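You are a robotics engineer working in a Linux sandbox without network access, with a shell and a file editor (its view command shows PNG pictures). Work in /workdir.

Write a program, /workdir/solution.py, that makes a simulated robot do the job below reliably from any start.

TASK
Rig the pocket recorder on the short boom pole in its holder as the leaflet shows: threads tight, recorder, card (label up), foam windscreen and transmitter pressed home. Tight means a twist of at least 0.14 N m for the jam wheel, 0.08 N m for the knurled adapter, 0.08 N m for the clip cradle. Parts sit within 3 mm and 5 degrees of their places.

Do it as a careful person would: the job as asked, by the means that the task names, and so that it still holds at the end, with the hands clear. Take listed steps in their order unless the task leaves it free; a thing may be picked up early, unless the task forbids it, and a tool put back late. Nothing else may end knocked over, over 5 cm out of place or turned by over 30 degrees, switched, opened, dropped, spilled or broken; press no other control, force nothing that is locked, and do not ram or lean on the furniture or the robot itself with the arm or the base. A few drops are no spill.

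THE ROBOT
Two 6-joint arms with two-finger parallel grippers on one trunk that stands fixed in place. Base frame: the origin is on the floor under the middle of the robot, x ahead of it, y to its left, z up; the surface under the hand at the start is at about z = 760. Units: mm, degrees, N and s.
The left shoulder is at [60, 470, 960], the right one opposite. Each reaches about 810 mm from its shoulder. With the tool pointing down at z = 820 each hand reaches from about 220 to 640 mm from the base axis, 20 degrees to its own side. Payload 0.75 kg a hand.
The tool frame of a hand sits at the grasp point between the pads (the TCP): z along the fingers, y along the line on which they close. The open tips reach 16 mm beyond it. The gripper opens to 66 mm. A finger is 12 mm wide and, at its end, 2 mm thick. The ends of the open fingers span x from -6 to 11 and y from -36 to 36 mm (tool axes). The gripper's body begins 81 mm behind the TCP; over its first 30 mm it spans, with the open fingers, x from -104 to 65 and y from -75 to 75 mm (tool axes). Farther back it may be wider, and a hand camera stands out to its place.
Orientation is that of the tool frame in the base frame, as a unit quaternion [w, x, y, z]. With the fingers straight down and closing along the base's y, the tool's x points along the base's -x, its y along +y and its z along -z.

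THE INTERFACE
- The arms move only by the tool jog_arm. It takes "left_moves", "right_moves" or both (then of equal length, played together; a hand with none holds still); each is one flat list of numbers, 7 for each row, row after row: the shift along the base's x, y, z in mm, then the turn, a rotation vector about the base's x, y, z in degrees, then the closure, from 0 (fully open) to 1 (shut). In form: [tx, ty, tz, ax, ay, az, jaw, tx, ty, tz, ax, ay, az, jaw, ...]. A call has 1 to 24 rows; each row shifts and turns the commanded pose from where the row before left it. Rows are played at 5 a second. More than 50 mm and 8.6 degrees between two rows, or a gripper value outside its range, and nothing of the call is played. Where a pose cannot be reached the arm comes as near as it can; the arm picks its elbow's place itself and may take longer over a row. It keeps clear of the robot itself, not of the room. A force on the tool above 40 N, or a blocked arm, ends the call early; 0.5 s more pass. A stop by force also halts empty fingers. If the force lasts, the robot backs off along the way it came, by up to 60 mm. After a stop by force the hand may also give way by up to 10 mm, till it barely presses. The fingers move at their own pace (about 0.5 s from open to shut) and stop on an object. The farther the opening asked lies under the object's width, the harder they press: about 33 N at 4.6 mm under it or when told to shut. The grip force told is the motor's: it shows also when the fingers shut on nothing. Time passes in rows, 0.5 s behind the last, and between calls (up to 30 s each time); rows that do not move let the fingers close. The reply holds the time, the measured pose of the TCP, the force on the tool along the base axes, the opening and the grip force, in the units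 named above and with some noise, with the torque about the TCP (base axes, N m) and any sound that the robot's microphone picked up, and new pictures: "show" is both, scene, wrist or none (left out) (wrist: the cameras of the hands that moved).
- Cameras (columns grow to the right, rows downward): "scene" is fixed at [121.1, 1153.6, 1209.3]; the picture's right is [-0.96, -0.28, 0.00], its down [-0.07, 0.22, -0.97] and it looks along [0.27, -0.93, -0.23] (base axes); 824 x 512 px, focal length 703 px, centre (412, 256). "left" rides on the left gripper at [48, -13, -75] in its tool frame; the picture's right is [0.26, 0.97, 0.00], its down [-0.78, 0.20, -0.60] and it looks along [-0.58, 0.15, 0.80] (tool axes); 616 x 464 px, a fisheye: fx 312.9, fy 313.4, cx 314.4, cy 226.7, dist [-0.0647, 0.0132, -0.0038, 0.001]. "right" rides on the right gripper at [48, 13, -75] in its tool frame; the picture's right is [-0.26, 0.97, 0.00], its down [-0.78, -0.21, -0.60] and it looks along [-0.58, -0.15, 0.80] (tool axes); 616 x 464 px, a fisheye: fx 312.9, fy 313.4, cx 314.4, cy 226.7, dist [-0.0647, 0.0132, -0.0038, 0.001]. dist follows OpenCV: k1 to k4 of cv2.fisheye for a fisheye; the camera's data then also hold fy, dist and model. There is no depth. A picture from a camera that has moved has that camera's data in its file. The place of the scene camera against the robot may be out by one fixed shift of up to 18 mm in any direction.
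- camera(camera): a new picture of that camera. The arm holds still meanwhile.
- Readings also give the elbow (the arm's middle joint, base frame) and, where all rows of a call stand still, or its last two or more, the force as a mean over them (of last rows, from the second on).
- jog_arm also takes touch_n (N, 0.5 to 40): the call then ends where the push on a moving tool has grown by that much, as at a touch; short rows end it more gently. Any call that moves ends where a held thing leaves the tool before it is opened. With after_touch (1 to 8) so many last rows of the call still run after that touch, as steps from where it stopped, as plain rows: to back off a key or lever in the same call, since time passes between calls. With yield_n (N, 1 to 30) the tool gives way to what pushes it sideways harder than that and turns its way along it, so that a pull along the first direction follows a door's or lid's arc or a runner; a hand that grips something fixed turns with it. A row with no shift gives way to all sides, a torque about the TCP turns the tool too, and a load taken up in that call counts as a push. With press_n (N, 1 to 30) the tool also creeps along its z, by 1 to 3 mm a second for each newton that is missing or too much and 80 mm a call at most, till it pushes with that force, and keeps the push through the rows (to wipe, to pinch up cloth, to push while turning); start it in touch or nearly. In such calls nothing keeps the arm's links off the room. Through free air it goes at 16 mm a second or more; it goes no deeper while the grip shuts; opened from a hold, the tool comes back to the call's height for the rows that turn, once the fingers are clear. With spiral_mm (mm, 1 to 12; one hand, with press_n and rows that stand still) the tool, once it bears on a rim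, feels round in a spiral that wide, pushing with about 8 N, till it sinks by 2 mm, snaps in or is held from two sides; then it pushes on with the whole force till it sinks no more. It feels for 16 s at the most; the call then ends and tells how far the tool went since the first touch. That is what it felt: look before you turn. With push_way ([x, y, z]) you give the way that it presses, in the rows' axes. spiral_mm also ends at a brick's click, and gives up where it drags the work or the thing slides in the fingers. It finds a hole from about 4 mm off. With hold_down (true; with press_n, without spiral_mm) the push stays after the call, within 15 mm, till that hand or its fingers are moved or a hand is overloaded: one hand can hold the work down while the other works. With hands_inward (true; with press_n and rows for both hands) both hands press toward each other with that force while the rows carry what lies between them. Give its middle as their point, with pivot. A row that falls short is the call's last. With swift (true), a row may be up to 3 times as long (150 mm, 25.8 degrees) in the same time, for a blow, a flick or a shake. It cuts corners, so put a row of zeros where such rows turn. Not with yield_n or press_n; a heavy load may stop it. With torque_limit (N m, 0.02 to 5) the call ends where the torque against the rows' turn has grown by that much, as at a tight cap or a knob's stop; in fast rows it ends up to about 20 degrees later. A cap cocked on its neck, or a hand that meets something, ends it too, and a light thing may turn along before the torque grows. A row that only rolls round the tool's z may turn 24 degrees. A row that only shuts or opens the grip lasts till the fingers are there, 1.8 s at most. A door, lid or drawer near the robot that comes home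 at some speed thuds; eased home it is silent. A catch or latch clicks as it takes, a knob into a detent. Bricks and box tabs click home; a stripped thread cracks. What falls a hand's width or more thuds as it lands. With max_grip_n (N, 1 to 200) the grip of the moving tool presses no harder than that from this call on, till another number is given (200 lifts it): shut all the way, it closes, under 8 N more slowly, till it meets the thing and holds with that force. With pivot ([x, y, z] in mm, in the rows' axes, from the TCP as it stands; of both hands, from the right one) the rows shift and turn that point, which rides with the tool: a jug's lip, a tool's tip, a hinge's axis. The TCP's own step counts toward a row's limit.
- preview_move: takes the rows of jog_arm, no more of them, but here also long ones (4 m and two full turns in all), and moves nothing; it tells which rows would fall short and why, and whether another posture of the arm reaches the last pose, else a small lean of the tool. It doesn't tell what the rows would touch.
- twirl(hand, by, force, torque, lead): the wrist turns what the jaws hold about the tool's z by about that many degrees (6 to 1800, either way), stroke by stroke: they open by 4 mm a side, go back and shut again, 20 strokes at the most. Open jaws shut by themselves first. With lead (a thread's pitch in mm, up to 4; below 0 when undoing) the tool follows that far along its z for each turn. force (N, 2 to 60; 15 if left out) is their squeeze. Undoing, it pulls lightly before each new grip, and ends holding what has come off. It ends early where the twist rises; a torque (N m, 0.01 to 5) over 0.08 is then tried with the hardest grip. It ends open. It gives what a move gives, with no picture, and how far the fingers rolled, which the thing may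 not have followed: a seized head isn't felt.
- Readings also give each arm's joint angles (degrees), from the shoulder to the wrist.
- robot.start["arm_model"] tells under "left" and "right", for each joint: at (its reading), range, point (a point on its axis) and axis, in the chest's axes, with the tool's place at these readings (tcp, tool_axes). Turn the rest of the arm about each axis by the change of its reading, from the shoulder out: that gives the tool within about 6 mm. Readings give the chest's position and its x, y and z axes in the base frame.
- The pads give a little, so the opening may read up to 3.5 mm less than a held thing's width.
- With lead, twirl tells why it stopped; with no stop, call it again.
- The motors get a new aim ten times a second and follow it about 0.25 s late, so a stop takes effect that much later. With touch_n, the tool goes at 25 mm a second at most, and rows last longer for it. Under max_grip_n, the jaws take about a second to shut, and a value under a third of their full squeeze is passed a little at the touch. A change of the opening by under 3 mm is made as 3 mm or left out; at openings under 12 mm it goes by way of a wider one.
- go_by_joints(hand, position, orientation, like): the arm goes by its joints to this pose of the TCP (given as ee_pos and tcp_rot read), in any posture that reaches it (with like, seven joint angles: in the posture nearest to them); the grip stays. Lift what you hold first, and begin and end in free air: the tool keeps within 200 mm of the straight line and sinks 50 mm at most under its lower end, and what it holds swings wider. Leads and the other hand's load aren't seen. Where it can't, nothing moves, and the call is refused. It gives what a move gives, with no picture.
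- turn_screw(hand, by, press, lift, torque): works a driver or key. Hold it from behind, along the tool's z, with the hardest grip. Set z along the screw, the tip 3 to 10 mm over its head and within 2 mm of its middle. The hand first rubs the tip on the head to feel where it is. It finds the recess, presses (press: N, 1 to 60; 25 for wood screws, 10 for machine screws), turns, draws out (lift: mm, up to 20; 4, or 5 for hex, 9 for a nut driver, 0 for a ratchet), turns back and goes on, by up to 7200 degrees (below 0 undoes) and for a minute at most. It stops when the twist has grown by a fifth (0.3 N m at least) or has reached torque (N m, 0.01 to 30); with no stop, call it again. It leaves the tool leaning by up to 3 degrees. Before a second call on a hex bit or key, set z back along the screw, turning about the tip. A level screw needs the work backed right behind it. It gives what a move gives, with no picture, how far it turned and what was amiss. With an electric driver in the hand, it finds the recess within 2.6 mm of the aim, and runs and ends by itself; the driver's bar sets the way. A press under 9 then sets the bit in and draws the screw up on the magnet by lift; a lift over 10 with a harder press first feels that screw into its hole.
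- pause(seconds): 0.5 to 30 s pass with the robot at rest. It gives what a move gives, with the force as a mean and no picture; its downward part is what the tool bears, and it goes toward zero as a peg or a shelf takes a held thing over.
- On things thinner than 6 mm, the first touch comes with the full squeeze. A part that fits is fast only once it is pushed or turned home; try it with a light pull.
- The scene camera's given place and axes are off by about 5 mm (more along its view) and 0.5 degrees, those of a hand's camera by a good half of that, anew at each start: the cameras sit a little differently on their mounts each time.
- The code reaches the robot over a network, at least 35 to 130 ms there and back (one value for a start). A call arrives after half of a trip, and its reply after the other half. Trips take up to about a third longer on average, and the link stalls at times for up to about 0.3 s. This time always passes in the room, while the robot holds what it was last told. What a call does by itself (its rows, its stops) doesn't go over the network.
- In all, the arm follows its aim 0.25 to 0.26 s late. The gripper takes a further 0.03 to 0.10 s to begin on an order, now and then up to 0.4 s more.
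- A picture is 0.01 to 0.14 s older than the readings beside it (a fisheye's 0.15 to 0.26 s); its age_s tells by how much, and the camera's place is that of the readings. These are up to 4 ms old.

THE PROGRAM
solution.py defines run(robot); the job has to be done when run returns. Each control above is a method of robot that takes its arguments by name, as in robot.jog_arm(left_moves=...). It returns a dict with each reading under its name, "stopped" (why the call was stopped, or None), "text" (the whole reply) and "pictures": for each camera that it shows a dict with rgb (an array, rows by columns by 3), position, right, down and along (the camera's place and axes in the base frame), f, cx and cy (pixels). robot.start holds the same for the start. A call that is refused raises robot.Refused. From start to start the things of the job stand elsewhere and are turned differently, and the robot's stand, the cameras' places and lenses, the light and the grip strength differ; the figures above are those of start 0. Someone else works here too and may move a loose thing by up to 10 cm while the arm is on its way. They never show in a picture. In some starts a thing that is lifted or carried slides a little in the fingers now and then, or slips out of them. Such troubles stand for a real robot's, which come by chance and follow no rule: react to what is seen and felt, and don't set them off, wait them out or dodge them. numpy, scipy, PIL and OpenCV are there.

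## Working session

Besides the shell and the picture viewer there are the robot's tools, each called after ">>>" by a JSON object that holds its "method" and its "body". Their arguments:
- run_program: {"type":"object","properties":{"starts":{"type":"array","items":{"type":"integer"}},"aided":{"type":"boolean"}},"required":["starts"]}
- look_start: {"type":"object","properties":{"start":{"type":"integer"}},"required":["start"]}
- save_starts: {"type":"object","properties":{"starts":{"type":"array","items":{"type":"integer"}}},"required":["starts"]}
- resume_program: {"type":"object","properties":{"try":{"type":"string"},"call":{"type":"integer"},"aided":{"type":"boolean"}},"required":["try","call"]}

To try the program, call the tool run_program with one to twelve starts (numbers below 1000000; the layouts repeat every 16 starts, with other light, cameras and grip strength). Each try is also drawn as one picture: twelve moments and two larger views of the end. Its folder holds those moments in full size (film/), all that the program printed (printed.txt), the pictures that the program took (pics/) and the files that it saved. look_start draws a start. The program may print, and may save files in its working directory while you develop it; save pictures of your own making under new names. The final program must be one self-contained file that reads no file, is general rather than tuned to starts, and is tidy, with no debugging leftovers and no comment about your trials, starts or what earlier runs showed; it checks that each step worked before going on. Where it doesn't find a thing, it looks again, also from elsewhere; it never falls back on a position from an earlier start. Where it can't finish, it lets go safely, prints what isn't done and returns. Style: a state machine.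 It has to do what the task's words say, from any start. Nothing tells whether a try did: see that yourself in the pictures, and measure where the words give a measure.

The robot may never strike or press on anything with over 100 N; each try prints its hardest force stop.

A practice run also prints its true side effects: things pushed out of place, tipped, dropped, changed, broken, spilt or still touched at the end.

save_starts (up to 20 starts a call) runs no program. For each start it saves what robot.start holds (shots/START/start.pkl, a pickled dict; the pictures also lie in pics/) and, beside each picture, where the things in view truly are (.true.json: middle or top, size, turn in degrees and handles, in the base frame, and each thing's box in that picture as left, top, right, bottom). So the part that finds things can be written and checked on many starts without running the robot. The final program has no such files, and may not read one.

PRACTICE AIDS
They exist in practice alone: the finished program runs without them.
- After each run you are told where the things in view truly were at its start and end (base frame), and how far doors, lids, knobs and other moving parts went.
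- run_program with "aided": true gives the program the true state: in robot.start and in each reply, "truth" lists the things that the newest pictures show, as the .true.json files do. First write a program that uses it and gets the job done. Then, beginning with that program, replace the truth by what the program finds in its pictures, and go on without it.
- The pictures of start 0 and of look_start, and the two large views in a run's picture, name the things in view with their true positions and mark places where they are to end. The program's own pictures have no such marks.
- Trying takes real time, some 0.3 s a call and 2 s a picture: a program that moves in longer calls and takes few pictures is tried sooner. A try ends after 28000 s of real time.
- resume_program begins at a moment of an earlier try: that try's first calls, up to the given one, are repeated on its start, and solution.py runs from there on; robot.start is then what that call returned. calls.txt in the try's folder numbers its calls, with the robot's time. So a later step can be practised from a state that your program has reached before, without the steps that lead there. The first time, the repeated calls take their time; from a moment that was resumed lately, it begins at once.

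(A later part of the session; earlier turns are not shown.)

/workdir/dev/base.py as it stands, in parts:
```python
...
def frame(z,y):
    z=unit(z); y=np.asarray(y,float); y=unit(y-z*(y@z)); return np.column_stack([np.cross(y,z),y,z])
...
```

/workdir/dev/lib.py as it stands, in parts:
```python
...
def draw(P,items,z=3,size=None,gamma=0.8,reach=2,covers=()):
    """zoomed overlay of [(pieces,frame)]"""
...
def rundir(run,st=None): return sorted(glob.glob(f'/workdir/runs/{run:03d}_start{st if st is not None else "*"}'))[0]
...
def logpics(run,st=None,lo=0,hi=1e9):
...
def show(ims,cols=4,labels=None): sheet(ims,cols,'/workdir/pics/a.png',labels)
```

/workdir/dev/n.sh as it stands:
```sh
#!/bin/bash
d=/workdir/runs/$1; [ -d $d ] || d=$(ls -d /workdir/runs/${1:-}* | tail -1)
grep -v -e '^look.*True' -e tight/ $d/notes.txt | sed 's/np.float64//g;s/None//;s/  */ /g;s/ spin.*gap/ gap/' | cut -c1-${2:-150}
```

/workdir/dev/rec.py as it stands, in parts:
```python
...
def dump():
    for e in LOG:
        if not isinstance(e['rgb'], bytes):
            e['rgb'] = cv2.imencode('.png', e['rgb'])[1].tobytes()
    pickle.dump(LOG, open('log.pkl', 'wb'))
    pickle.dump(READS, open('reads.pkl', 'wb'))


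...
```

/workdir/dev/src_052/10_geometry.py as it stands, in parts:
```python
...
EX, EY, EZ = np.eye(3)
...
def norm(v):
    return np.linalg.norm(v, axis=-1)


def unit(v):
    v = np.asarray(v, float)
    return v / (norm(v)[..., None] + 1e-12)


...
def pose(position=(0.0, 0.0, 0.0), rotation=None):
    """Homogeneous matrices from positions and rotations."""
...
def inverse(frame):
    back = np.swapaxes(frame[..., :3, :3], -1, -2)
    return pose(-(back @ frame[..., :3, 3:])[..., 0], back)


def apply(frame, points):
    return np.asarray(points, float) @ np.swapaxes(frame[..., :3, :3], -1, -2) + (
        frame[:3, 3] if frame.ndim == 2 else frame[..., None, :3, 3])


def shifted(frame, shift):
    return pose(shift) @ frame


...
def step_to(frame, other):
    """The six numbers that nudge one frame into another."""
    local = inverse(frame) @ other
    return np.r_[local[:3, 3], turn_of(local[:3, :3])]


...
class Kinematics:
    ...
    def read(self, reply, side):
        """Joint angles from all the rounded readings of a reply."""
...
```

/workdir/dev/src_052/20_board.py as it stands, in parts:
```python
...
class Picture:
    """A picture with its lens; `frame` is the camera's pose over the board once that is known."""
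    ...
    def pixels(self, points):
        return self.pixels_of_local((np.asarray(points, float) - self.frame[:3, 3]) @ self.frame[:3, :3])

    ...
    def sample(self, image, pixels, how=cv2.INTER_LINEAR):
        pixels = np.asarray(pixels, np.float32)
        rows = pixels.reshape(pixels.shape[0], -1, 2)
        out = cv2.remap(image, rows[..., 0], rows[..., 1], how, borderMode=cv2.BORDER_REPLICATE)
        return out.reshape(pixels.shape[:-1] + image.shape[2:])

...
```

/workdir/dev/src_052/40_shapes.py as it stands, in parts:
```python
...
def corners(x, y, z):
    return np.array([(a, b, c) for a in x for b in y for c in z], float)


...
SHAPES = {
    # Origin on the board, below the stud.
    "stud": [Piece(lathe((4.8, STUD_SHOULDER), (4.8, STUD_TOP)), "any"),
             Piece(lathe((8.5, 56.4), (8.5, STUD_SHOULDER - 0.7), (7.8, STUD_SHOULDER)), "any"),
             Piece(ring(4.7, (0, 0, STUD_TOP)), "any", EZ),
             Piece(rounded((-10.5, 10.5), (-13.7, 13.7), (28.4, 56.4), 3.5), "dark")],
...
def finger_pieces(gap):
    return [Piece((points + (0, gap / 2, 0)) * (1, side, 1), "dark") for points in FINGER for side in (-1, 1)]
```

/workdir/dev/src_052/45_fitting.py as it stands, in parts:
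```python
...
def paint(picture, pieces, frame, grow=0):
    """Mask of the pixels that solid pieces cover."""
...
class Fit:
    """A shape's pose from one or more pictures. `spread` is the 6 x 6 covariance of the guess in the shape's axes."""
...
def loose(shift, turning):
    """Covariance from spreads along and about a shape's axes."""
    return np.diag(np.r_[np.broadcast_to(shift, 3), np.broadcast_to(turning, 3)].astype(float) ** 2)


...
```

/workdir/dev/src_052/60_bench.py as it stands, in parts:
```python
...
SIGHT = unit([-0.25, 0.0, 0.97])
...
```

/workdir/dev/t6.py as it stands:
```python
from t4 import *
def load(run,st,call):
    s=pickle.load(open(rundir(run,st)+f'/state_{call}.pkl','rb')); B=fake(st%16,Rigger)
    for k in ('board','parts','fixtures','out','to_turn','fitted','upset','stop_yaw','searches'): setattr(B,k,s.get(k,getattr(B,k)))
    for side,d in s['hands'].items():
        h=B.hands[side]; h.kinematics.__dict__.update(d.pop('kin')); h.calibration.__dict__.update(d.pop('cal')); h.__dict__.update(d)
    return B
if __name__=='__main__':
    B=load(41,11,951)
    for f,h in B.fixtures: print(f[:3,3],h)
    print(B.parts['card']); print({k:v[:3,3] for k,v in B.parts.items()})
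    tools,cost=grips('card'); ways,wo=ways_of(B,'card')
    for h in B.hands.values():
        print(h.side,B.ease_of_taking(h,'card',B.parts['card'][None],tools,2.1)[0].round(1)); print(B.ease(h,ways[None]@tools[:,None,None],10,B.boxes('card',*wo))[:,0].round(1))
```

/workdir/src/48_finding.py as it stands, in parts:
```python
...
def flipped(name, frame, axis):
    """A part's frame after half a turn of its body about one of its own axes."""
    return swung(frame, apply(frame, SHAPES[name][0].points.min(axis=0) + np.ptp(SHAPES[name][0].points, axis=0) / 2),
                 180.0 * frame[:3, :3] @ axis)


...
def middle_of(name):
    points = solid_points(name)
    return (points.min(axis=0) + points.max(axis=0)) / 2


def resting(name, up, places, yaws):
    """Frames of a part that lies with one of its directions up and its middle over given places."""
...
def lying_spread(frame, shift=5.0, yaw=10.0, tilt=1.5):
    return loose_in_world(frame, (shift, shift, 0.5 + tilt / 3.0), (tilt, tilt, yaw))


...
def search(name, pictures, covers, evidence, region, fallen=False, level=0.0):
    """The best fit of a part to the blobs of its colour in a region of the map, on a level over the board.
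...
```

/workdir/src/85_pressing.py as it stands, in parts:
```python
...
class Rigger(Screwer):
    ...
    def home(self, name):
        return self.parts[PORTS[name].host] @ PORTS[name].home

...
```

View /workdir/pics/a.png

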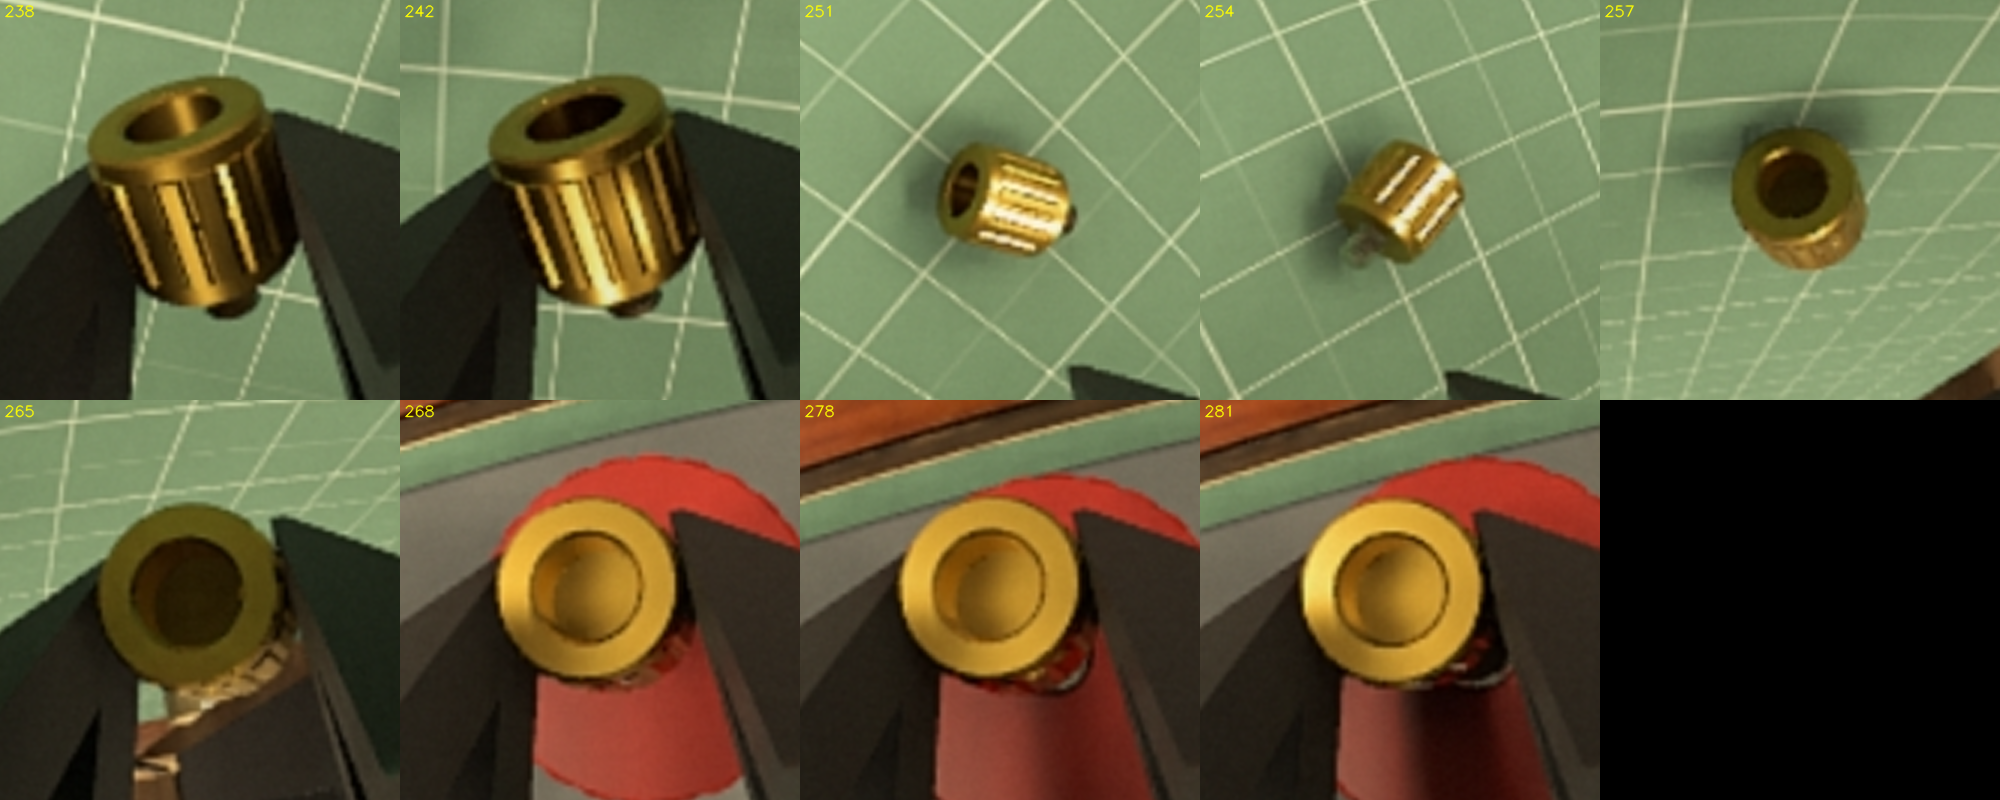

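```bash
cd /workdir/dev; cat rec.py; cat x.py | head -80; ls ../runs | tr '\n' ' '; df -h /workdir | tail -1; grep -n "ADAPTER_BODY" ../src/40_shapes.py | head -3
```

```text
import pickle, time, traceback
LOG = []
_out = open('notes.txt', 'w')
np.set_printoptions(linewidth=200, suppress=True, precision=1)


def note(*a):
    print(*a, file=_out, flush=True)


_look = Hand.look


def _logged_look(self, cells=0):
    guess = self.tool @ self.calibration.mount
    p = _look(self, cells)
    LOG.append(dict(side=self.side, rgb=p.rgb, lens=dict(f=p.focal[0], fy=p.focal[1], cx=p.centre[0], cy=p.centre[1], dist=p.dist),
                    frame=p.frame, tool=p.tool, located=p.located, gap=self.gap, gain=self.gain, q=self.q, load=self.load, seat=self.seat,
                    call=CALLS[0], time=self.time, truth=self.robot.last.get('truth')))
    note('look', len(LOG) - 1, 'call', CALLS[0], self.side, p.located, small_steps(guess, p.frame))
    return p


Hand.look = _logged_look
CALLS = [0]


class Counted:
    def __init__(self, robot):
        self.robot, self.start, self.Refused = robot, robot.start, robot.Refused

    def __getattr__(self, name):
        def call(**k):
            CALLS[0] += 1
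            r = getattr(self.robot, name)(**k)
            self.__dict__['last'] = r
            t = [l for l in r['text'].split('\n') if not (l.startswith(('time', 'left_', 'right_', 'chest', 'stops so')) or 'joints allow' in l)]
            if name != 'camera' and (t or r.get('stopped')):
                note('   call', CALLS[0], name, r.get('stopped'), t)
            return r
        return call


def off_truth(B, name, frame):
    """fitted middle minus true centre, fitted and true tilt"""
    for t in LOG[-1].get('truth') or []:
        if t['name'] == NAMES[name]:
            pts = apply(frame, solid_points(name))
            return 'TRUTH %s tilt %d/%d' % (apply(frame, middle_of(name)) + TRUE_BOARD(ROBOT[0]) - t['centre'], tilt_of(frame), t['tilt'])
    return ''


def dump():
    for e in LOG:
        if not isinstance(e['rgb'], bytes):
            e['rgb'] = cv2.imencode('.png', e['rgb'])[1].tobytes()
    pickle.dump(LOG, open('log.pkl', 'wb'))
    pickle.dump(READS, open('reads.pkl', 'wb'))


_run = run


def experiment(robot):
    ROBOT.append(robot)
    if 'STATE' in globals():
        B = restore(robot, STATE)
        B.__class__ = Rigger
        print('stuck', work(B, B.extra['state']))
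        for side in list(B.out): B.park(B.hands[side])
    else:
        _run(robot)


ROBOT, TW = [], []


def enter_state(B, state):
    B.extra = dict(state=state)
    if CALLS[0] and 'truth' in ROBOT[0].start:
        r = ROBOT[0].camera(camera=list(B.out)[0])
        for t in r.get('truth', []):
            if t['name'] in [NAMES[k] for k in NAMES if k in PREVIOUS[0] or (k == 'adapter' and 'tighten the cradle' == PREVIOUS[0]) or (k == 'cradle' and 'press' in PREVIOUS[0])]: note('   TRUE', t['name'], t['centre'], t['yaw'], t['tilt'])
    PREVIOUS[0] = state
    checkpoint(B, state + ' t=%d' % max(h.time for h in B.hands.values()))


PREVIOUS = ['']


def run(robot):
    try:
        experiment(Counted(robot))
    except Exception:
        note(traceback.format_exc())
        print(traceback.format_exc()[-600:])
    dump()


def state_of(B):
    return dict(fur_side=B.fur_side, board=B.board, parts=B.parts, fixtures=B.fixtures, out=B.out, to_turn=B.to_turn, fitted=B.fitted, pressed=B.pressed, snapped=B.snapped, pops=B.pops, jostled=B.jostled, upset=B.upset, searches=B.searches, slides=B.slides, stop_yaw=B.stop_yaw, holds={k: (h.side, g) for k, (h, g) in B.holds.items()}, extra=getattr(B, 'extra', {}),
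                hands={s: {k: v for k, v in h.__dict__.items() if k not in ('robot', 'reply', 'calibration', 'kinematics')}
                       | dict(cal={k: v for k, v in h.calibration.__dict__.items() if k != 'kinematics'}, kin=h.kinematics.__dict__)
                       for s, h in B.hands.items()})


def checkpoint(B, tag=''):
    pickle.dump(state_of(B), open('state_%d.pkl' % CALLS[0], 'wb'))
    note('CHECKPOINT', CALLS[0], tag)


def restore(robot, text):
    import base64, zlib
    s = pickle.loads(zlib.decompress(base64.b64decode(text)))
    B = Bench.__new__(Bench)
    B.board, B.parts, B.fixtures, B.out, B.extra = s['board'], s['parts'], s['fixtures'], s['out'], s['extra']
    B.random, B.hands, B.pictures = np.random.default_rng(1), {}, []
    for side, d in s['hands'].items():
        h = B.hands[side] = Hand.__new__(Hand)
        h.kinematics = Kinematics.__new__(Kinematics)
        h.kinematics.__dict__.update(d.pop('kin'))
        h.calibration = Calibration.__new__(Calibration)
        h.calibration.__dict__.update(d.pop('cal'), kinematics=h.kinematics)
        h.__dict__.update(d, robot=robot)
    CALLS[0] = RESUMED_AT
    B.to_turn = s.get('to_turn', {'wheel': 1380.0})
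    B.fitted, B.slides, B.stop_yaw = s.get('fitted', set()), s['slides'], s['stop_yaw']
    B.pressed, B.pops, B.snapped = s['pressed'], s['pops'], s.get('snapped', set())
    B.jostled = s.get('jostled', False)
    B.fur_side = s.get("fur_side", 142.0)
    B.upset, B.searches = s.get('upset', set()), s.get('searches', dict.fromkeys(WIDTHS, 0))
    B.holds = {k: (B.hands[side], g) for k, (side, g) in s.get('holds', {}).items()}
    return B


def true_of(robot, B, name):
    for t in robot.camera(camera='scene').get('truth', []):
        if name in t['name']:
            return np.array(t['centre']) - TRUE_BOARD(robot), t['yaw'], t['tilt']


def TRUE_BOARD(robot, keep=[]):
    if not keep:
        for t in robot.start.get('truth', []) + robot.robot.camera(camera='scene')['truth']:
            if t['name'] == 'work board':
                keep.append(np.array([t['centre'][0], t['centre'][1], 771.0]))
    return keep[0]


READS = []
_send = Hand.send


def _logged_send(self, *a, **k):
    r = _send(self, *a, **k)
    READS.append(dict(side=self.side, call=CALLS[0], q=self.q, aim=self.aim, force=self.force, moment=self.moment, gap=self.gap))
    return r


Hand.send = _logged_send
def tr(robot, name, cam='right'):
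    r = robot.camera(camera=cam)
    for t in r['truth']:
        if t['name'] in [NAMES.get(n, n) for n in name.split()]:
            note('   TRUE', t['name'], t['centre'], t['yaw'], t['tilt'])


NAMES = {'wheel': 'jam wheel', 'adapter': 'knurled adapter', 'cradle': 'clip cradle', 'recorder': 'pocket recorder', 'card': 'recorder card',
         'foam': 'foam windscreen', 'transmitter': 'plug-in transmitter', 'pole': 'short boom pole'}


def sh(h, tag):
    note(tag, 'c', CALLS[0], 'part', (h.tool @ h.seat)[:3, 3], 'tilt %.1f' % tilt_of(h.tool @ h.seat), 'yaw %.1f' % yaw_of(h.tool @ h.seat), 'F', h.force, 'spin %.2f' % (h.moment @ h.tool[:3, 2]), 'Mz %.2f' % h.moment[2], 'gap', h.gap)


def rel(B, h, tag):
    note(tag, CALLS[0], step_to(B.home(h.load), h.part), 'F', h.force, h.gap)
002_start0 003_start10 004_start10 005_start10 006_start10 006_start26 006_start3 006_start8 007_start0 007_start8 008_start10 009_start10 010_start10 011_start10 012_start10 013_start10 014_start10 015_start10 016_start10 017_start10 018_start10 019_start10 020_start10 021_start10 022_start10 023_start10 024_start10 025_start10 026_start10 027_start10 028_start10 029_start10 030_start10 031_start10 032_start13 033_start10 033_start13 034_start10 035_start0 035_start10 035_start3 035_start8 036_start0 036_start10 036_start13 036_start3 036_start8 037_start1 037_start2 037_start4 037_start5 038_start4 038_start6 038_start7 039_start0 039_start10 039_start11 039_start12 039_start14 039_start15 039_start9 040_start1 041_start0 041_start10 041_start11 041_start12 041_start15 042_start1 042_start11 042_start3 043_start0 044_start0 045_start17 045_start18 045_start19 045_start20 045_start21 045_start22 045_start23 045_start24 046_start25 046_start26 047_start28 047_start29 048_start28 048_start29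 049_start32 049_start41 049_start42 049_start43 049_start44 049_start45 049_start46 049_start47 050_start42 050_start46 051_start0 051_start11 051_start2 051_start4 051_start42 051_start46 051_start5 051_start9 052_start48 052_start49 052_start50 052_start51 052_start52 052_start53 052_start54 052_start55 052_start56 052_start57 053_start49 053_start50 053_start52 053_start58 053_start59 053_start60 053_start61 053_start62 053_start63 053_start64 053_start65 053_start67 /dev/vda        252G   15G   67G  18% /
74:WHEEL_HEIGHT, ADAPTER_BODY, ADAPTER_HEIGHT = 9.2, 16.8, 23.6
96:    "adapter": [Piece(lathe((8.5, 0), (9.1, 0.6), (9.1, ADAPTER_BODY - 0.6), (8.5, ADAPTER_BODY)), "brass"),
97:                Piece(lathe((3.0, ADAPTER_BODY), (3.0, ADAPTER_HEIGHT)), "steel"),
```

```bash
cd /workdir/dev; cat > t36.py <<'EOF'
from lib import *
out=[]
for d in sorted(glob.glob('/workdir/runs/04[1-9]_*')+glob.glob('/workdir/runs/05*')):
    if not os.path.exists(d+'/log.pkl'): continue
    L=pickle.load(open(d+'/log.pkl','rb')); b=None
    for e in L:
        for t in e.get('truth') or []:
            if t['name']=='work board' and b is None: b=np.array([*t['centre'][:2],771.])
    if b is None: continue
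    last=None
    for i,e in enumerate(L):
        t=[t for t in e.get('truth') or [] if t['name']=='knurled adapter']
        if not t or e['load'] or t[0]['centre'][2]>800 or i<13: last=None; continue
        c=np.array(t[0]['centre'])-b; s=c-e['frame'][:3,3]
        ok=abs(norm(s)-175)<12 and unit(s)@(e['tool'][:3,:3]@SIGHT)>0.993
        if ok and last is not None: out.append(dict(run=os.path.basename(d),es=[last,e],c=c,yaw=t[0]['yaw'],tilt=t[0]['tilt'])); last=None
        else: last=e if ok else None
    print(d,len(out),flush=True)
pickle.dump(out,open('adapters.pkl','wb'))
EOF
python t36.py | tail -3
```

```text
/workdir/runs/053_start64 149
/workdir/runs/053_start65 151
/workdir/runs/053_start67 152
```

```bash
cd /workdir/dev; cat > t37.py <<'EOF'
from lib import *
D=pickle.load(open('adapters.pkl','rb'))
def P_(e):
    P=Picture(dict(rgb=cv2.imdecode(np.frombuffer(e['rgb'],np.uint8),1),**e['lens'])); P.e=e
    P.frame,P.tool,P.located=e['frame'],e['tool'],e['located']; P.soft=P.soft*e['gain']
    P.fingers=P.hidden=paint(P,finger_pieces(e['gap']),P.tool,3); return P
def contrast(picture,frame,lo,hi,half):
    side = unit(np.cross(apply(inverse(frame), picture.frame[:3, 3]), EZ))
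    lines = corners((0,), (0,), np.arange(lo, hi)) + np.array([-half-2.5, -0.5*half, 0.0, 0.5*half, half+2.5])[:, None, None] * side
    level = np.sqrt(picture.sample(picture.soft, picture.pixels(apply(frame, lines))))
    return np.median(np.minimum(norm(level[1:4] - level[0]), norm(level[1:4] - level[4])).max(axis=0))
if __name__=='__main__':
  for d in D:
    if abs(d['tilt']-90)>5: continue
    Ps=[P_(e) for e in d['es']]
    F=resting('adapter',EY,d['c'][:2],0.0); a=F[:3,2]; F=resting('adapter',EY,d['c'][:2],d['yaw']-90-math.degrees(math.atan2(a[1],a[0])))
    # truth yaw does not tell the sense reliably: fit both, pick the one whose middle is the true centre
    fits=[Fit(Ps,SHAPES['adapter'],G,lying_spread(G,3.0,15.0),(10,7,5,3,2,2)) for G in [resting('adapter',EY,d['c'][:2],y) for y in range(0,360,30)]]
    good=max(fits,key=lambda f:f.quality-0.1*norm(apply(f.frame,middle_of('adapter'))[:2]-d['c'][:2]))
    G=flipped('adapter',good.frame,EY)
    bad=Fit(Ps,SHAPES['adapter'],G,lying_spread(G,1.0,3.0),(5,3,2,2))
    print(d['run'],d['es'][0]['call'],'off %.1f'%norm(apply(good.frame,middle_of('adapter'))[:2]-d['c'][:2]),'q %.2f %.2f'%(good.quality,bad.quality),'diff %.2f'%(good.quality-bad.quality), good.count,bad.count)
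EOF
python t37.py > o37.txt; sort -k10 -n o37.txt | head -14; wc -l o37.txt; awk '$4>2' o37.txt
```

```text
045_start23 268 off 0.6 q 0.77 0.64 diff 0.13 123 126
041_start11 224 off 1.4 q 0.72 0.60 diff 0.12 125 120
046_start26 162 off 0.2 q 0.62 0.56 diff 0.06 126 126
052_start55 263 off 1.6 q 0.66 0.53 diff 0.14 127 127
045_start23 243 off 1.4 q 0.69 0.62 diff 0.07 130 124
042_start1 218 off 0.6 q 0.61 0.47 diff 0.13 133 157
042_start3 925 off 0.6 q 0.82 0.67 diff 0.15 133 153
049_start46 257 off 0.7 q 0.70 0.57 diff 0.13 134 154
051_start2 307 off 0.4 q 0.72 0.65 diff 0.07 134 148
042_start1 175 off 1.6 q 0.77 0.62 diff 0.15 135 155
046_start26 143 off 0.2 q 0.54 0.44 diff 0.11 135 155
049_start42 221 off 0.9 q 0.76 0.62 diff 0.15 135 154
049_start42 261 off 0.9 q 0.79 0.62 diff 0.17 135 157
050_start42 294 off 1.0 q 0.77 0.61 diff 0.17 135 154
115 o37.txt
042_start1 147 off 2.6 q 0.60 0.48 diff 0.12 162 165
045_start17 248 off 2.7 q 0.71 0.57 diff 0.14 137 156
051_start5 248 off 2.5 q 0.70 0.57 diff 0.13 152 136
052_start49 239 off 2.7 q 0.57 0.46 diff 0.11 167 163
053_start49 233 off 2.7 q 0.58 0.46 diff 0.12 167 164
053_start65 256 off 2.2 q 0.73 0.62 diff 0.11 169 165
```

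```bash
cd /workdir/dev; sort -k9 -g o37.txt | head -14; grep 053_start61 o37.txt; awk '{s+=$9} END{print s/NR}' o37.txt
```

```text
046_start26 162 off 0.2 q 0.62 0.56 diff 0.06 126 126
042_start11 213 off 0.4 q 0.57 0.50 diff 0.07 149 180
045_start23 243 off 1.4 q 0.69 0.62 diff 0.07 130 124
049_start43 220 off 0.3 q 0.63 0.56 diff 0.07 140 150
051_start2 307 off 0.4 q 0.72 0.65 diff 0.07 134 148
042_start11 165 off 0.3 q 0.70 0.61 diff 0.08 164 159
048_start28 268 off 0.8 q 0.66 0.58 diff 0.08 158 138
041_start15 253 off 0.4 q 0.59 0.49 diff 0.09 165 165
052_start50 299 off 0.4 q 0.76 0.67 diff 0.09 135 148
052_start55 290 off 1.9 q 0.61 0.52 diff 0.09 151 137
042_start11 250 off 0.8 q 0.57 0.48 diff 0.10 139 149
042_start3 901 off 0.8 q 0.64 0.55 diff 0.10 160 165
045_start17 274 off 1.3 q 0.69 0.59 diff 0.10 136 158
046_start26 184 off 0.6 q 0.61 0.51 diff 0.10 136 148
053_start61 225 off 1.2 q 0.72 0.57 diff 0.15 165 160
053_start61 251 off 0.8 q 0.72 0.62 diff 0.10 162 166
053_start61 664 off 0.4 q 0.73 0.61 diff 0.12 139 153
0.126957
```

```bash
cd /workdir/dev; cat > t38.py <<'EOF'
from t37 import *
res=[]
for d in D:
    if abs(d['tilt']-90)>5: continue
    Ps=[P_(e) for e in d['es']]
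    fits=[Fit(Ps,SHAPES['adapter'],G,lying_spread(G,3.0,15.0),(10,7,5,3,2,2)) for G in [resting('adapter',EY,d['c'][:2],y) for y in range(0,360,30)]]
    good=max(fits,key=lambda f:f.quality-0.1*norm(apply(f.frame,middle_of('adapter'))[:2]-d['c'][:2]))
    G=flipped('adapter',good.frame,EY)
    bad=max((Fit(Ps,SHAPES['adapter'],g,lying_spread(g,6.0,15.0),(14,10,7,5,3,2,2)) for g in [shifted(G,s*G[:3,2]) for s in (-3,0,3)]),key=lambda f:f.quality)
    row=[]
    for sp,re in ((loose(0.5,1.0),(3,2,2)),(loose(1.0,3.0),(5,3,2,2))):
      for F in (good.frame,bad.frame):
        f=[Fit(Ps,SHAPES['adapter'],g,sp,re) for g in (F,flipped('adapter',F,EY))]
        if f[0].frame[:3,2]@good.frame[:3,2]<0: f=f[::-1]
        row+=[f[0].quality-f[1].quality,((f[0].quality-.35)*f[0].count-(f[1].quality-.35)*f[1].count)/150]
    res.append(row)
res=np.array(res); print(np.sort(res,axis=0)[:6]); print(res.mean(0))
EOF
python t38.py
```

```text
[[0.05 0.03 0.04 0.03 0.06 0.03 0.04 0.03]
 [0.07 0.05 0.06 0.03 0.06 0.05 0.06 0.03]
 [0.08 0.05 0.07 0.05 0.07 0.06 0.07 0.05]
 [0.08 0.05 0.07 0.06 0.07 0.06 0.07 0.05]
 [0.08 0.06 0.08 0.06 0.08 0.06 0.07 0.05]
 [0.08 0.07 0.08 0.06 0.08 0.06 0.07 0.06]]
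[0.13 0.12 0.12 0.12 0.13 0.12 0.13 0.12]
```

```bash
cd /workdir/dev; grep -h '^fit ' ../runs/05[23]*/notes.txt | sed 's/  */ /g' | sort -k2,2 -s | awk '{print}' | head -90; ./n.sh 053_start61 | awk '/set in the card/{f=1} /set on the foam/{f=0} f' | grep -v -e '^press' -e '^enter' -e inspect | head -60
```

```text
fit card [-0.1 0. 0.3 -0.3 -0.2 0.2] 0.73
fit card [-0.3 -0.5 2.5 0.4 -1.2 -1.1] 0.89
fit card [-0.3 0.2 3.4 -0. -0.9 -0.8] 0.88
fit card [-0.6 -0.3 0.4 0.1 -0.7 -0.3] 0.83
fit card [-0.3 0. -0.1 -0.1 0.1 -0.2] 0.67
fit card [-0.3 0. 0.2 -0. -0.1 0.1] 0.72
fit card [-0.2 0.3 0.9 -0.1 0.6 0.6] 0.65
fit card [-0. 0.3 0.6 -0.2 0. -0.5] 0.81
fit card [-0.4 -0.1 0.1 0.1 -0.9 0.1] 0.84
fit card [-0.4 0.1 -0.7 -0.2 -0.2 0.1] 0.66
fit card [-1.3 -1. 0. 0.6 -0.3 0.1] 0.86
fit card [-0.6 0.1 0.3 0.2 0.2 0.5] 0.89
fit card [-0.9 0.1 0.5 -0.1 0.2 1.2] 0.84
fit card [-0.6 -1.1 -0.2 0.7 -0.4 0.1] 0.76
fit card [-0.2 -0.1 -1.6 0. -0.1 0.1] 0.84
fit card [-0.2 0.1 0. -0.1 0.1 -0.4] 0.85
fit card [-0.3 0.3 -0.4 -0.3 -0.3 0. ] 0.84
fit card [-1. -1.9 -0.8 1.2 -0. 0.2] 0.67
fit card [-0.3 -0.2 15.3 0.2 -2.9 -0.2] 0.71
fit card [-0.4 -0.1 15.2 0.8 -2.6 -0.7] 0.83
fit card [-0.1 0.5 6.3 -0.6 -1.2 0.4] 0.88
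fit card [-0.3 0.4 5.8 -0.5 -0.7 -0.4] 0.67
fit card [-0.2 0.2 -3.4 -0.1 -0.7 -0.3] 0.64
fit card [-0.3 -0. 0.1 -0. -0.8 -0.2] 0.83
fit card [-0.3 -0.5 0.3 0.3 0.4 0.5] 0.92
fit card [-0.4 0.3 1.4 -0.3 -0.2 -0.4] 0.9
fit card [-0.5 0.3 1.4 0.1 0.2 -0.5] 0.69
fit card [ 0.1 0.8 1.8 -0.2 0.2 0.3] 0.64
fit card [ 0.5 0.5 -0.1 -0.4 -0.1 -0.2] 0.67
fit card [-0. 0.4 -0.5 -0.2 0.1 -0. ] 0.76
fit foam [-0.2 0.9 0.1 -0.6 -0.6 -0.2] 0.38
fit foam [-0. 0.5 0.1 0.1 -0.1 -1. ] 0.55
fit foam [ 0.6 0.9 32.9 -0.4 0.3 0. ] 0.17
fit foam [-1.3 0.5 22.9 -0. 0.3 -0.3] 0.14
fit foam [-0. -0.6 -0.6 -0.1 -0. -0.3] 0.58
fit foam [-0.5 0.8 0.1 -0.3 -0.4 0.6] 0.65
fit foam [-1.8 0.3 5.5 0.6 -0.3 -0. ] 0.24
fit foam [-2.3 -1.5 11.5 0.7 -0.2 -0.3] 0.16
fit foam [-0.3 -0. -0.4 -1.3 -0. 0.4] 0.56
fit foam [-0.3 0.1 -0.3 -0.7 0.3 0.4] 0.51
fit foam [-0.4 0.5 -0. -0.2 -0.2 -0. ] 0.58
fit foam [-0.2 -0.7 -0. -1.1 -0.8 0.4] 0.48
fit foam [-0.7 0.6 -0.4 -0.1 -0.3 -0.2] 0.74
fit foam [-0.2 0.6 -0.3 -0.8 -0.4 0.6] 0.45
fit foam [-0. 0.8 0. 1.3 -0.1 0.9] 0.58
fit foam [-0.2 0.3 0.1 -0.2 -0.3 -0.2] 0.73
fit foam [-1. 0.7 -0.5 -0. -0.5 -0.2] 0.45
fit foam [-0.6 0.8 -0.1 -0.3 0.4 1.1] 0.48
fit foam [ 0. -0.1 0. -0.5 -0.3 1. ] 0.53
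fit foam [-0.2 0.5 -0.3 0.3 -0.1 0.3] 0.65
fit foam [ 0.1 0.7 -0.4 0. -0.3 0.7] 0.51
fit foam [-0.5 0.5 -0. 0.3 -0.6 -0.7] 0.53
fit foam [-0.3 0.4 -0.7 0.2 -0.3 0.6] 0.51
fit foam [-0.6 1.5 -0.1 0.6 -0.2 0.4] 0.6
fit foam [-0.2 0.2 -0.5 -0.6 -0.4 0.4] 0.77
fit foam [-0.3 0.2 -0.2 -0.8 -0.4 0.6] 0.56
fit transmitter [-0.1 0.6 -2.1 -0.7 0. -0.9] 0.73
fit transmitter [-0.5 -0.2 -0.1 -0.2 1. 0.5] 0.73
fit transmitter [-1. -0.9 0.1 1.1 -0.5 0.5] 0.79
fit transmitter [-0.1 -0.2 1.1 0. -0.3 1.1] 0.73
fit transmitter [ 0.2 -0.1 15.2 0. 0. 0. ] 0.02
fit transmitter [ 0.9 -0.2 16.2 -0. 0.1 -0. ] 0.01
fit transmitter [-0.6 -0.5 0.6 1.3 -0.2 -0.7] 0.71
fit transmitter [ 0.4 0.7 0.5 -0.5 0.7 -0.3] 0.66
fit transmitter [-0.1 -0.2 0.9 0.4 -0.5 0.4] 0.76
fit transmitter [-0.3 0.9 0.1 0.5 -0.2 -0.6] 0.83
fit transmitter [ 0.3 0.3 0.7 -0.5 -0.2 0.7] 0.75
fit transmitter [-0.8 -0.7 -0.1 0.7 -0.3 0.5] 0.82
fit transmitter [ 1.1 0.5 0.8 -0.4 -0.3 0.3] 0.77
fit transmitter [-0.3 -0.9 1.8 0.6 -0.9 -0.2] 0.72
fit transmitter [-0.4 -0.2 0.6 0. -0.5 -0.7] 0.75
fit transmitter [-1. -0.6 0.9 -0.4 -0.6 0.2] 0.9
fit transmitter [-1. 0.6 0.1 0.4 1.5 -0.2] 0.57
fit transmitter [ 0.6 0.3 0.8 0. -0.4 0.4] 0.7
fit transmitter [-0. 0.5 0. -0.1 -0.4 0.5] 0.71
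fit transmitter [-0.6 -0. 0.2 1. -0.2 0.4] 0.8
fit transmitter [-0.7 -0.1 0.9 0.3 0.3 -0.2] 0.52
fit transmitter [-0.6 -0.6 0.5 -0.1 -0.6 0.1] 0.77
fit transmitter [ 0.6 0.1 0.5 -0.2 -0.5 -0.7] 0.72
fit transmitter [-0.6 -0.6 0.5 -0.3 -0.1 2. ] 0.76
CHECKPOINT 1092 set in the card t=1615
find card 238 (array([ -77.6, -279.2, -0.6]), array([0., 0., 1.]), 0.6, 'TRUTH [-2.1 0.6 -2.6] tilt 2/0')
squarely 0.54
front 0.6761904761904762
plan card right grip [ 0. 0. -1.] [-1. 0. -0.] 2.1 direct 
refit card [-0.4 -2.6 0. -2.4 -0.4 -0. ] 0.7 1.0 TRUTH [-0.2 0.1 0.1] tilt 1/0
take card [ 0.4 0.3 -0.7 -0. 0.2 0.5] [-0.5 -0.2 -3. ]
sight [ 0.7 0.1 0.1 -0. -0. -0. ] 0.61 0.56
sight [-0.2 -0.3 -0.1 -0.1 -0.1 -0. ] 0.62 0.52
sight [-0.1 0.1 -0.1 -0.1 -0.1 -0. ] 0.6 0.46
near 1128 [ 0.1 0.4 29.6 0.8 1.1 0.1] F [-0.8 -0.2 -0.2] 0.8
 TRUE recorder card [397.0, -181.0, 919.0] 87.0 90
CHECKPOINT 1138 press the card home t=1679
recorder [ 0.1 -0.8 0.2 0.1 0.1 -0. ] -164.9 0.67 stack [76.1 1.2] 0.52
fit card [-0.3 -0.2 15.3 0.2 -2.9 -0.2] 0.71
TROUBLE 1171 press the card home the card is not home 
 TRUE clip cradle [438.0, -147.0, 902.0] -165.0 0
 TRUE recorder card [414.0, -188.0, 919.0] 102.0 91
CHECKPOINT 1176 press the card home t=1740
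recorder [ 0. -0.7 0.2 -0.1 -0.1 -0. ] -164.7 0.68 stack [75.9 1.4] 0.65
fit card [-0.4 -0.1 15.2 0.8 -2.6 -0.7] 0.83
refit card [ 0.2 0.1 -0.7 0.3 -0.2 0.4] 0.93 0.58 TRUTH [1.4 0.2 0.5] tilt 90/91
take card [-0.1 -0.2 0.4 -0. -0.2 0.2] [-2. -1.5 3.1]
recorder [-0.5 -1.1 -0.2 -0.2 -0.3 -0. ] -152.6 0.66 stack [77.1 1.3] 0.64
fit card [-0.1 0.5 6.3 -0.6 -1.2 0.4] 0.88
TROUBLE 1227 press the card home the card is not home 
 TRUE clip cradle [439.0, -147.0, 902.0] -153.0 0
 TRUE recorder card [433.0, -188.0, 919.0] 116.0 90
CHECKPOINT 1232 press the card home t=1822
recorder [-0.4 -1. 0.4 0.2 -0.2 0. ] -152.9 0.71 stack [77. 1.1] 0.69
fit card [-0.3 0.4 5.8 -0.5 -0.7 -0.4] 0.67
refit card [-0.3 -0.5 0.1 1.1 0.1 0.5] 0.86 0.52 TRUTH [-0.2 0.3 0.7] tilt 90/90
take card [-0.3 -0.3 -1. -0.2 -0.1 0. ] [-3.7 -2.5 2.7]
recorder [ 0. -0.8 -0.1 -0. -0.2 -0. ] -140.1 0.68 stack [77.3 1.8] 0.93
fit card [-0.2 0.2 -3.4 -0.1 -0.7 -0.3] 0.64
 TRUE clip cradle [439.0, -146.0, 903.0] -140.0 0
 TRUE recorder card [444.0, -187.0, 919.0] 128.0 90
```

```bash
cd /workdir/dev; cat > t39.py <<'EOF'
from t6 import *
import re
txt=open(rundir(53,61)+'/notes.txt').read()
c=int(re.search(r'CHECKPOINT (\d+) set on the foam',txt).group(1))
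B=load(53,61,c); Ps=logpics(53,61,c-9,c); print([P.e['call'] for P in Ps]); Ps=Ps[-2:]
H=B.home('card'); ims=[]
for o in (-5,0,3,5,10,15):
    f=Fit(Ps,SHAPES['card'],H@pose(o*EZ),loose((1.5,1.5,3.0),1.5),(14,10,7,5,3,2,2),[(SHAPES['recorder'],B.parts['recorder'])])
    print(o,step_to(H,f.frame),round(f.quality,2),f.count,round((f.quality-.35)*f.count,1))
    if o in (-5,5): ims+=[draw(P,[(SHAPES['card'],f.frame)],covers=[(SHAPES['recorder'],B.parts['recorder'])]) for P in Ps]
show(ims,4)
EOF
python t39.py
```

```text
[1275, 1278, 1281]
-5 [-0.23  0.24 -3.42 -0.06 -0.73 -0.26] 0.64 50 14.7
0 [-0.43  0.22  3.92 -0.09 -0.21  0.55] 0.61 72 19.1
3 [-0.38  0.25  4.   -0.03 -0.29  0.42] 0.63 72 20.1
5 [-0.39  0.26  4.03 -0.01 -0.26  0.4 ] 0.62 72 19.4
10 [-0.43  0.24  4.06 -0.09 -0.21  0.36] 0.63 72 20.0
15 [-0.45  0.28 13.58 -0.15 -0.3   0.53] 0.26 104 -8.9
```

View /workdir/pics/a.png

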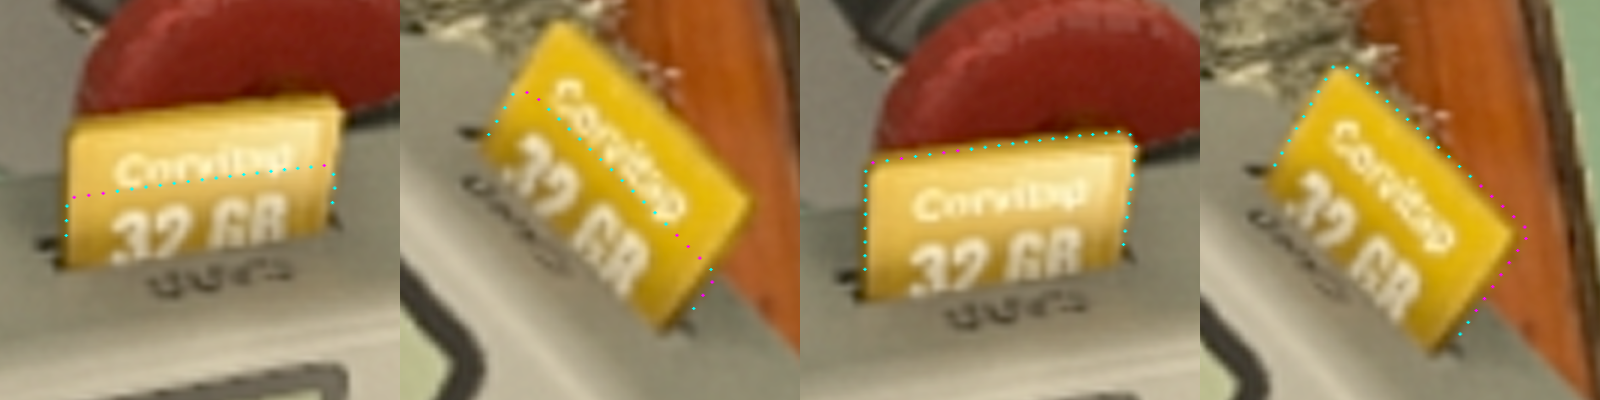

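```bash
cd /workdir/dev; for d in ../runs/05[23]*; do echo "$(basename $d) $(grep -h '^plan card' $d/notes.txt | tail -1 | cut -c11-70) $(awk '/press the card/{f=1} /set on the foam/{f=0} f' $d/notes.txt | grep -B0 -e '^press' | tail -1 | cut -c1-60)  fits $(grep -c '^fit card' $d/notes.txt)"; done | sed 's/  */ /g'; ./n.sh 053_start65 | awk '/set in the card/{f=1} /set on the foam/{f=0} f' | grep -e '^press' -e '^enter' -e inspect -e fit -e take -e snap -e TRUE
```

```text
052_start48 right grip [ 0. 0. -1.] [-1. 0. -0.] 2.1 direct None press 3.75 913 [-0.4 0.4 -1.1 0.2 -0.1 -0.4] F [-6.2 -3.5 fits 1
052_start49 right grip [ 0. 0. -1.] [-1. 0. -0.] 2.1 direct None press 0.75 828 [-0.8 0.3 0.8 0.1 0.2 0.1] F [-2.7 2.7 fits 3
052_start50 right grip [ 0. 0. -1.] [-1. 0. -0.] 2.1 direct None press 1.75 931 [ 0.2 0.1 0.4 0.2 0.1 -0.1] F [-5.7 -6.3 fits 1
052_start51 right grip [ 0. 0. -1.] [-1. 0. -0.] 2.1 direct None press 2.75 707 [ 0.4 0.4 -2.1 0.1 -0. -0. ] F [-6.2 -2.7 fits 1
052_start52 right grip [ 0. 0. -1.] [-1. 0. -0.] 2.1 direct None press 3.75 768 [ 0.1 -0.2 -2.1 -0.1 0.2 -0. ] F [-4. -0.9 fits 1
052_start53 right grip [ 0. 0. -1.] [-1. 0. -0.] 2.1 direct None press 0.75 949 [-1. 0.4 1.1 -0. 0.2 -0. ] F [-5.2 -6.3 fits 1
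052_start54 right grip [ 0. 0. -1.] [-1. 0. -0.] 2.1 direct None press 2.75 752 [-0.3 -0. -0.8 -0.4 0.2 0.2] F [-9.6 -5.2 fits 1
052_start55 right grip [ 0. 0. -1.] [-1. 0. -0.] 2.1 direct None press 5.75 770 [ 0.4 -0.3 -0.8 -0.1 0.1 0.3] F [-6.6 -1.9 fits 1
052_start56 right grip [-0.3 0. -1. ] [-1. -0. 0.3] 2.1 direct None press 3.75 806 [ 0. -0. -1. 0.2 0.2 0.4] F [-3.3 2.6 fits 1
052_start57 right grip [ 0. 0. -1.] [-1. 0. -0.] 2.1 direct None press 2.75 789 [ 0.2 -0.1 -0.8 -0. -0. -0.2] F [-4.5 -1.2 fits 1
053_start49 right grip [ 0. 0. -1.] [-1. 0. -0.] 2.1 direct None press 1.75 782 [ 0.4 0.2 -1.5 0. 0.1 0.1] F [-5.9 -3. fits 1
053_start50 right grip [ 0. 0. -1.] [-1. 0. -0.] 2.1 direct None press 1.75 892 [-0.2 -0. -0.5 0. 0.2 0.1] F [-6.4 -3.9 fits 1
053_start52 right grip [ 0. 0. -1.] [-1. 0. -0.] 2.1 direct None press 2.75 780 [ 0.2 -0.3 -4.1 0.2 -0.2 0. ] F [-6.5 -6.3 fits 1
053_start58 right grip [ 0. 0. -1.] [-1. 0. -0.] 2.1 direct None press 0.75 672 [-2. 0.3 2.3 -0. 0. -0.2] F [-7.6 -2.6 fits 1
053_start59 right grip [ 0. 0. -1.] [-1. 0. -0.] 2.1 direct None press 2.75 684 [ 0.4 0. -3.3 -0.2 0. -0.2] F [-6.9 -3.9 fits 1
053_start60 right grip [ 0. 0. -1.] [-1. 0. -0.] 2.1 direct None press 0.75 807 [-0.4 0.2 0.1 -0.1 0.1 -0.1] F [-1.1 1.8 fits 1
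053_start61 right grip [ 0. 0. -1.] [-1. 0. -0.] 2.1 direct None press 6.75 1266 [ 5.3 -0.4 -5.2 -0.1 -0.7 -0. ] F [-7.9 -8.7 fits 5
053_start62 right grip [ 0. 0. -1.] [-1. 0. -0.] 2.1 direct None press 6.75 850 [-0.5 0.4 -1.4 0. 0.1 -0.1] F [-7.2 -3.3 fits 1
053_start63 right grip [ 0. 0. -1.] [-1. 0. -0.] 2.1 direct None press 2.75 712 [ 0.4 -0.3 -2.1 -0.1 0.2 -0.1] F [-5. -1.7 fits 1
053_start64 right grip [ 0. 0. -1.] [-1. 0. -0.] 2.1 direct None press 2.75 953 [-0.5 0.3 0.6 0.1 0.1 0.2] F [-2.9 2.8 fits 1
053_start65 right grip [ 0. 0. -1.] [-1. 0. -0.] 2.1 direct None press 1.75 800 [-0.3 -0.2 0.3 -0.1 0.1 0.1] F [-4.2 -3.7 fits 3
053_start67 right grip [ 0. 0. -1.] [-1. 0. -0.] 2.1 direct None press 2.75 694 [ 0.2 0. -0.4 0. 0.1 -0.1] F [-4.4 -2.2 fits 1
refit card [-0.5 -1.1 -0. -1.8 -0.1 -1. ] 0.82 1.0 TRUTH [-1.6 -1.3 0.1] tilt 1/0
take card [ 0.7 -0.1 0.4 -0.3 0.1 0.1] [0.8 1. 1.5]
inspect card [ 0.3 0.2 -0. -0.2 0.5 -0.1] 0.74 0.4 1.1 TRUTH [-1.1 -1.1 0.1] tilt 0/0
inspect card [-0.2 0.1 -0.1 0. -0.2 -0.1] 0.96 0.42 1.1 TRUTH [ 0.5 -0.5 1.3] tilt 90/90
inspect card [-0.1 -0. -0.1 -0.1 0. -0.1] 0.81 0.42 1.1 TRUTH [ 0. -0.3 0.8] tilt 89/90
inspect card [-0.2 0.2 -0. 0.2 0.1 -0. ] 0.94 0.42 1.1 TRUTH [-0.2 0.2 0.9] tilt 90/90
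enter 0 0 734 [ 1. 0.5 22.6 -0.8 -0.6 0.1] F [-1.4 0.2 -0.3] 1.1
enter 0 0 735 [-0.6 0.2 22.7 -0.9 -0.2 0. ] F [ 0.3 1.5 -1.3] 1.1
enter 0.45 0 736 [ 0.3 -0.7 22.5 -1.1 -0.3 -0. ] F [ 0.3 2.2 -1.3] 1.1
enter 1.5 0 737 [ 0.7 -0.2 22.1 -1. -0.4 -0. ] F [ 0.3 1.2 -1.1] 1.1
enter 1.5 1 738 [ 0.4 0.7 20.8 -0.8 -0.2 0.1] F [ 0.3 0.9 -0.1] 1.1
enter 1.5 1 739 [ 0.2 0.6 16.5 -0.2 -0.1 0. ] F [-3.6 -3.3 2.8] 1.1
inspect card [-0.2 -0.1 0.1 -0.1 0.4 0. ] 0.95 0.15 1.1 TRUTH [ 0.3 -0.2 1. ] tilt 89/89
 TRUE recorder card [454.0, -131.0, 919.0] 90.0 89
press 0.75 743 [-0.4 0.3 13. -0. -0.1 0.1] F [-3.5 -5.1 2. ] 1.1
press 0.75 744 [-0.4 0.5 9.3 -0.2 0.2 0.1] F [-3.5 -2.6 -1.4] 1.1
press 0.75 745 [-0.4 0.3 6.3 -0. -0.1 -0.1] F [-5.7 -5.3 3.1] 1.1
press 0.75 746 [-0.3 0.3 4.2 -0. -0.1 -0.1] F [-5.7 -5.9 3.5] 1.1
press 0.75 747 [-0.4 0.3 2.1 -0. -0.1 -0.2] F [-6.4 -5.7 2.9] 1.1
press 0.75 748 [-0.5 0.6 1.7 -0. -0. -0.2] F [-3. -0.2 -0.3] 1.1
press 1.75 749 [-0.3 0.4 0.2 -0.1 0.1 -0.1] F [-2.3 2. -1.4] 1.1
press 1.75 750 [-0.3 0.2 -0.2 -0.1 0. 0. ] F [-7.5 -5.2 2.4] 1.1
press 2.75 751 [-0.2 0.5 -0.3 -0. -0. 0. ] F [-7.8 -3.2 -1.4] 1.1
press 3.75 752 [-0.2 0.4 -0.5 -0.1 -0. -0. ] F [-8.4 -0.8 -0.9] 1.1
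press 4.75 753 [-0.1 0.4 -0.7 -0.1 -0. -0. ] F [-7.6 -1.3 -1. ] 1.1
press 5.75 754 [-0.1 0.4 -0.9 -0.1 -0. -0.1] F [-10.3 -3.3 -2. ] 1.1
press 6.75 755 [ 0. 0.2 -1. -0.1 -0. -0.1] F [-11.8 -3.7 1.1] 1.1
press 7.75 756 [-0.2 0.1 -1.1 -0.1 -0. -0.1] F [-12.8 -3.6 2.5] 1.1
press 8.75 757 [-0. 0.2 -1.3 -0.1 -0. -0.1] F [-10.1 0.3 -1.2] 1.1
press 9.75 758 [ 0.2 0.3 -1.5 -0.1 -0.1 -0.1] F [-13.9 -5. -0.2] 1.1
fit card [-0.5 0.3 1.4 0.1 0.2 -0.5] 0.69
 TRUE clip cradle [491.0, -97.0, 902.0] -179.0 0
 TRUE recorder card [472.0, -131.0, 919.0] 90.0 90
fit card [ 0.1 0.8 1.8 -0.2 0.2 0.3] 0.64
refit card [-0.5 -0.2 -0.1 0.6 -0.8 0.3] 0.93 0.5 TRUTH [-1.5 -0. 1. ] tilt 90/90
take card [ 0.4 -0.4 -1.1 -0. 0. 0. ] [-2.8 -4.2 2.2]
press 0.75 799 [-0.4 -0.3 1.1 -0.2 0.5 0.5] F [ 1. 4.1 -4. ] 1.1
 call 800 jog_arm ['heard: snap']
press 1.75 800 [-0.3 -0.2 0.3 -0.1 0.1 0.1] F [-4.2 -3.7 3.4] 1.1
fit card [ 0.5 0.5 -0.1 -0.4 -0.1 -0.2] 0.67
 TRUE clip cradle [491.0, -97.0, 902.0] -179.0 0
 TRUE recorder card [473.0, -131.0, 919.0] 91.0 90
```

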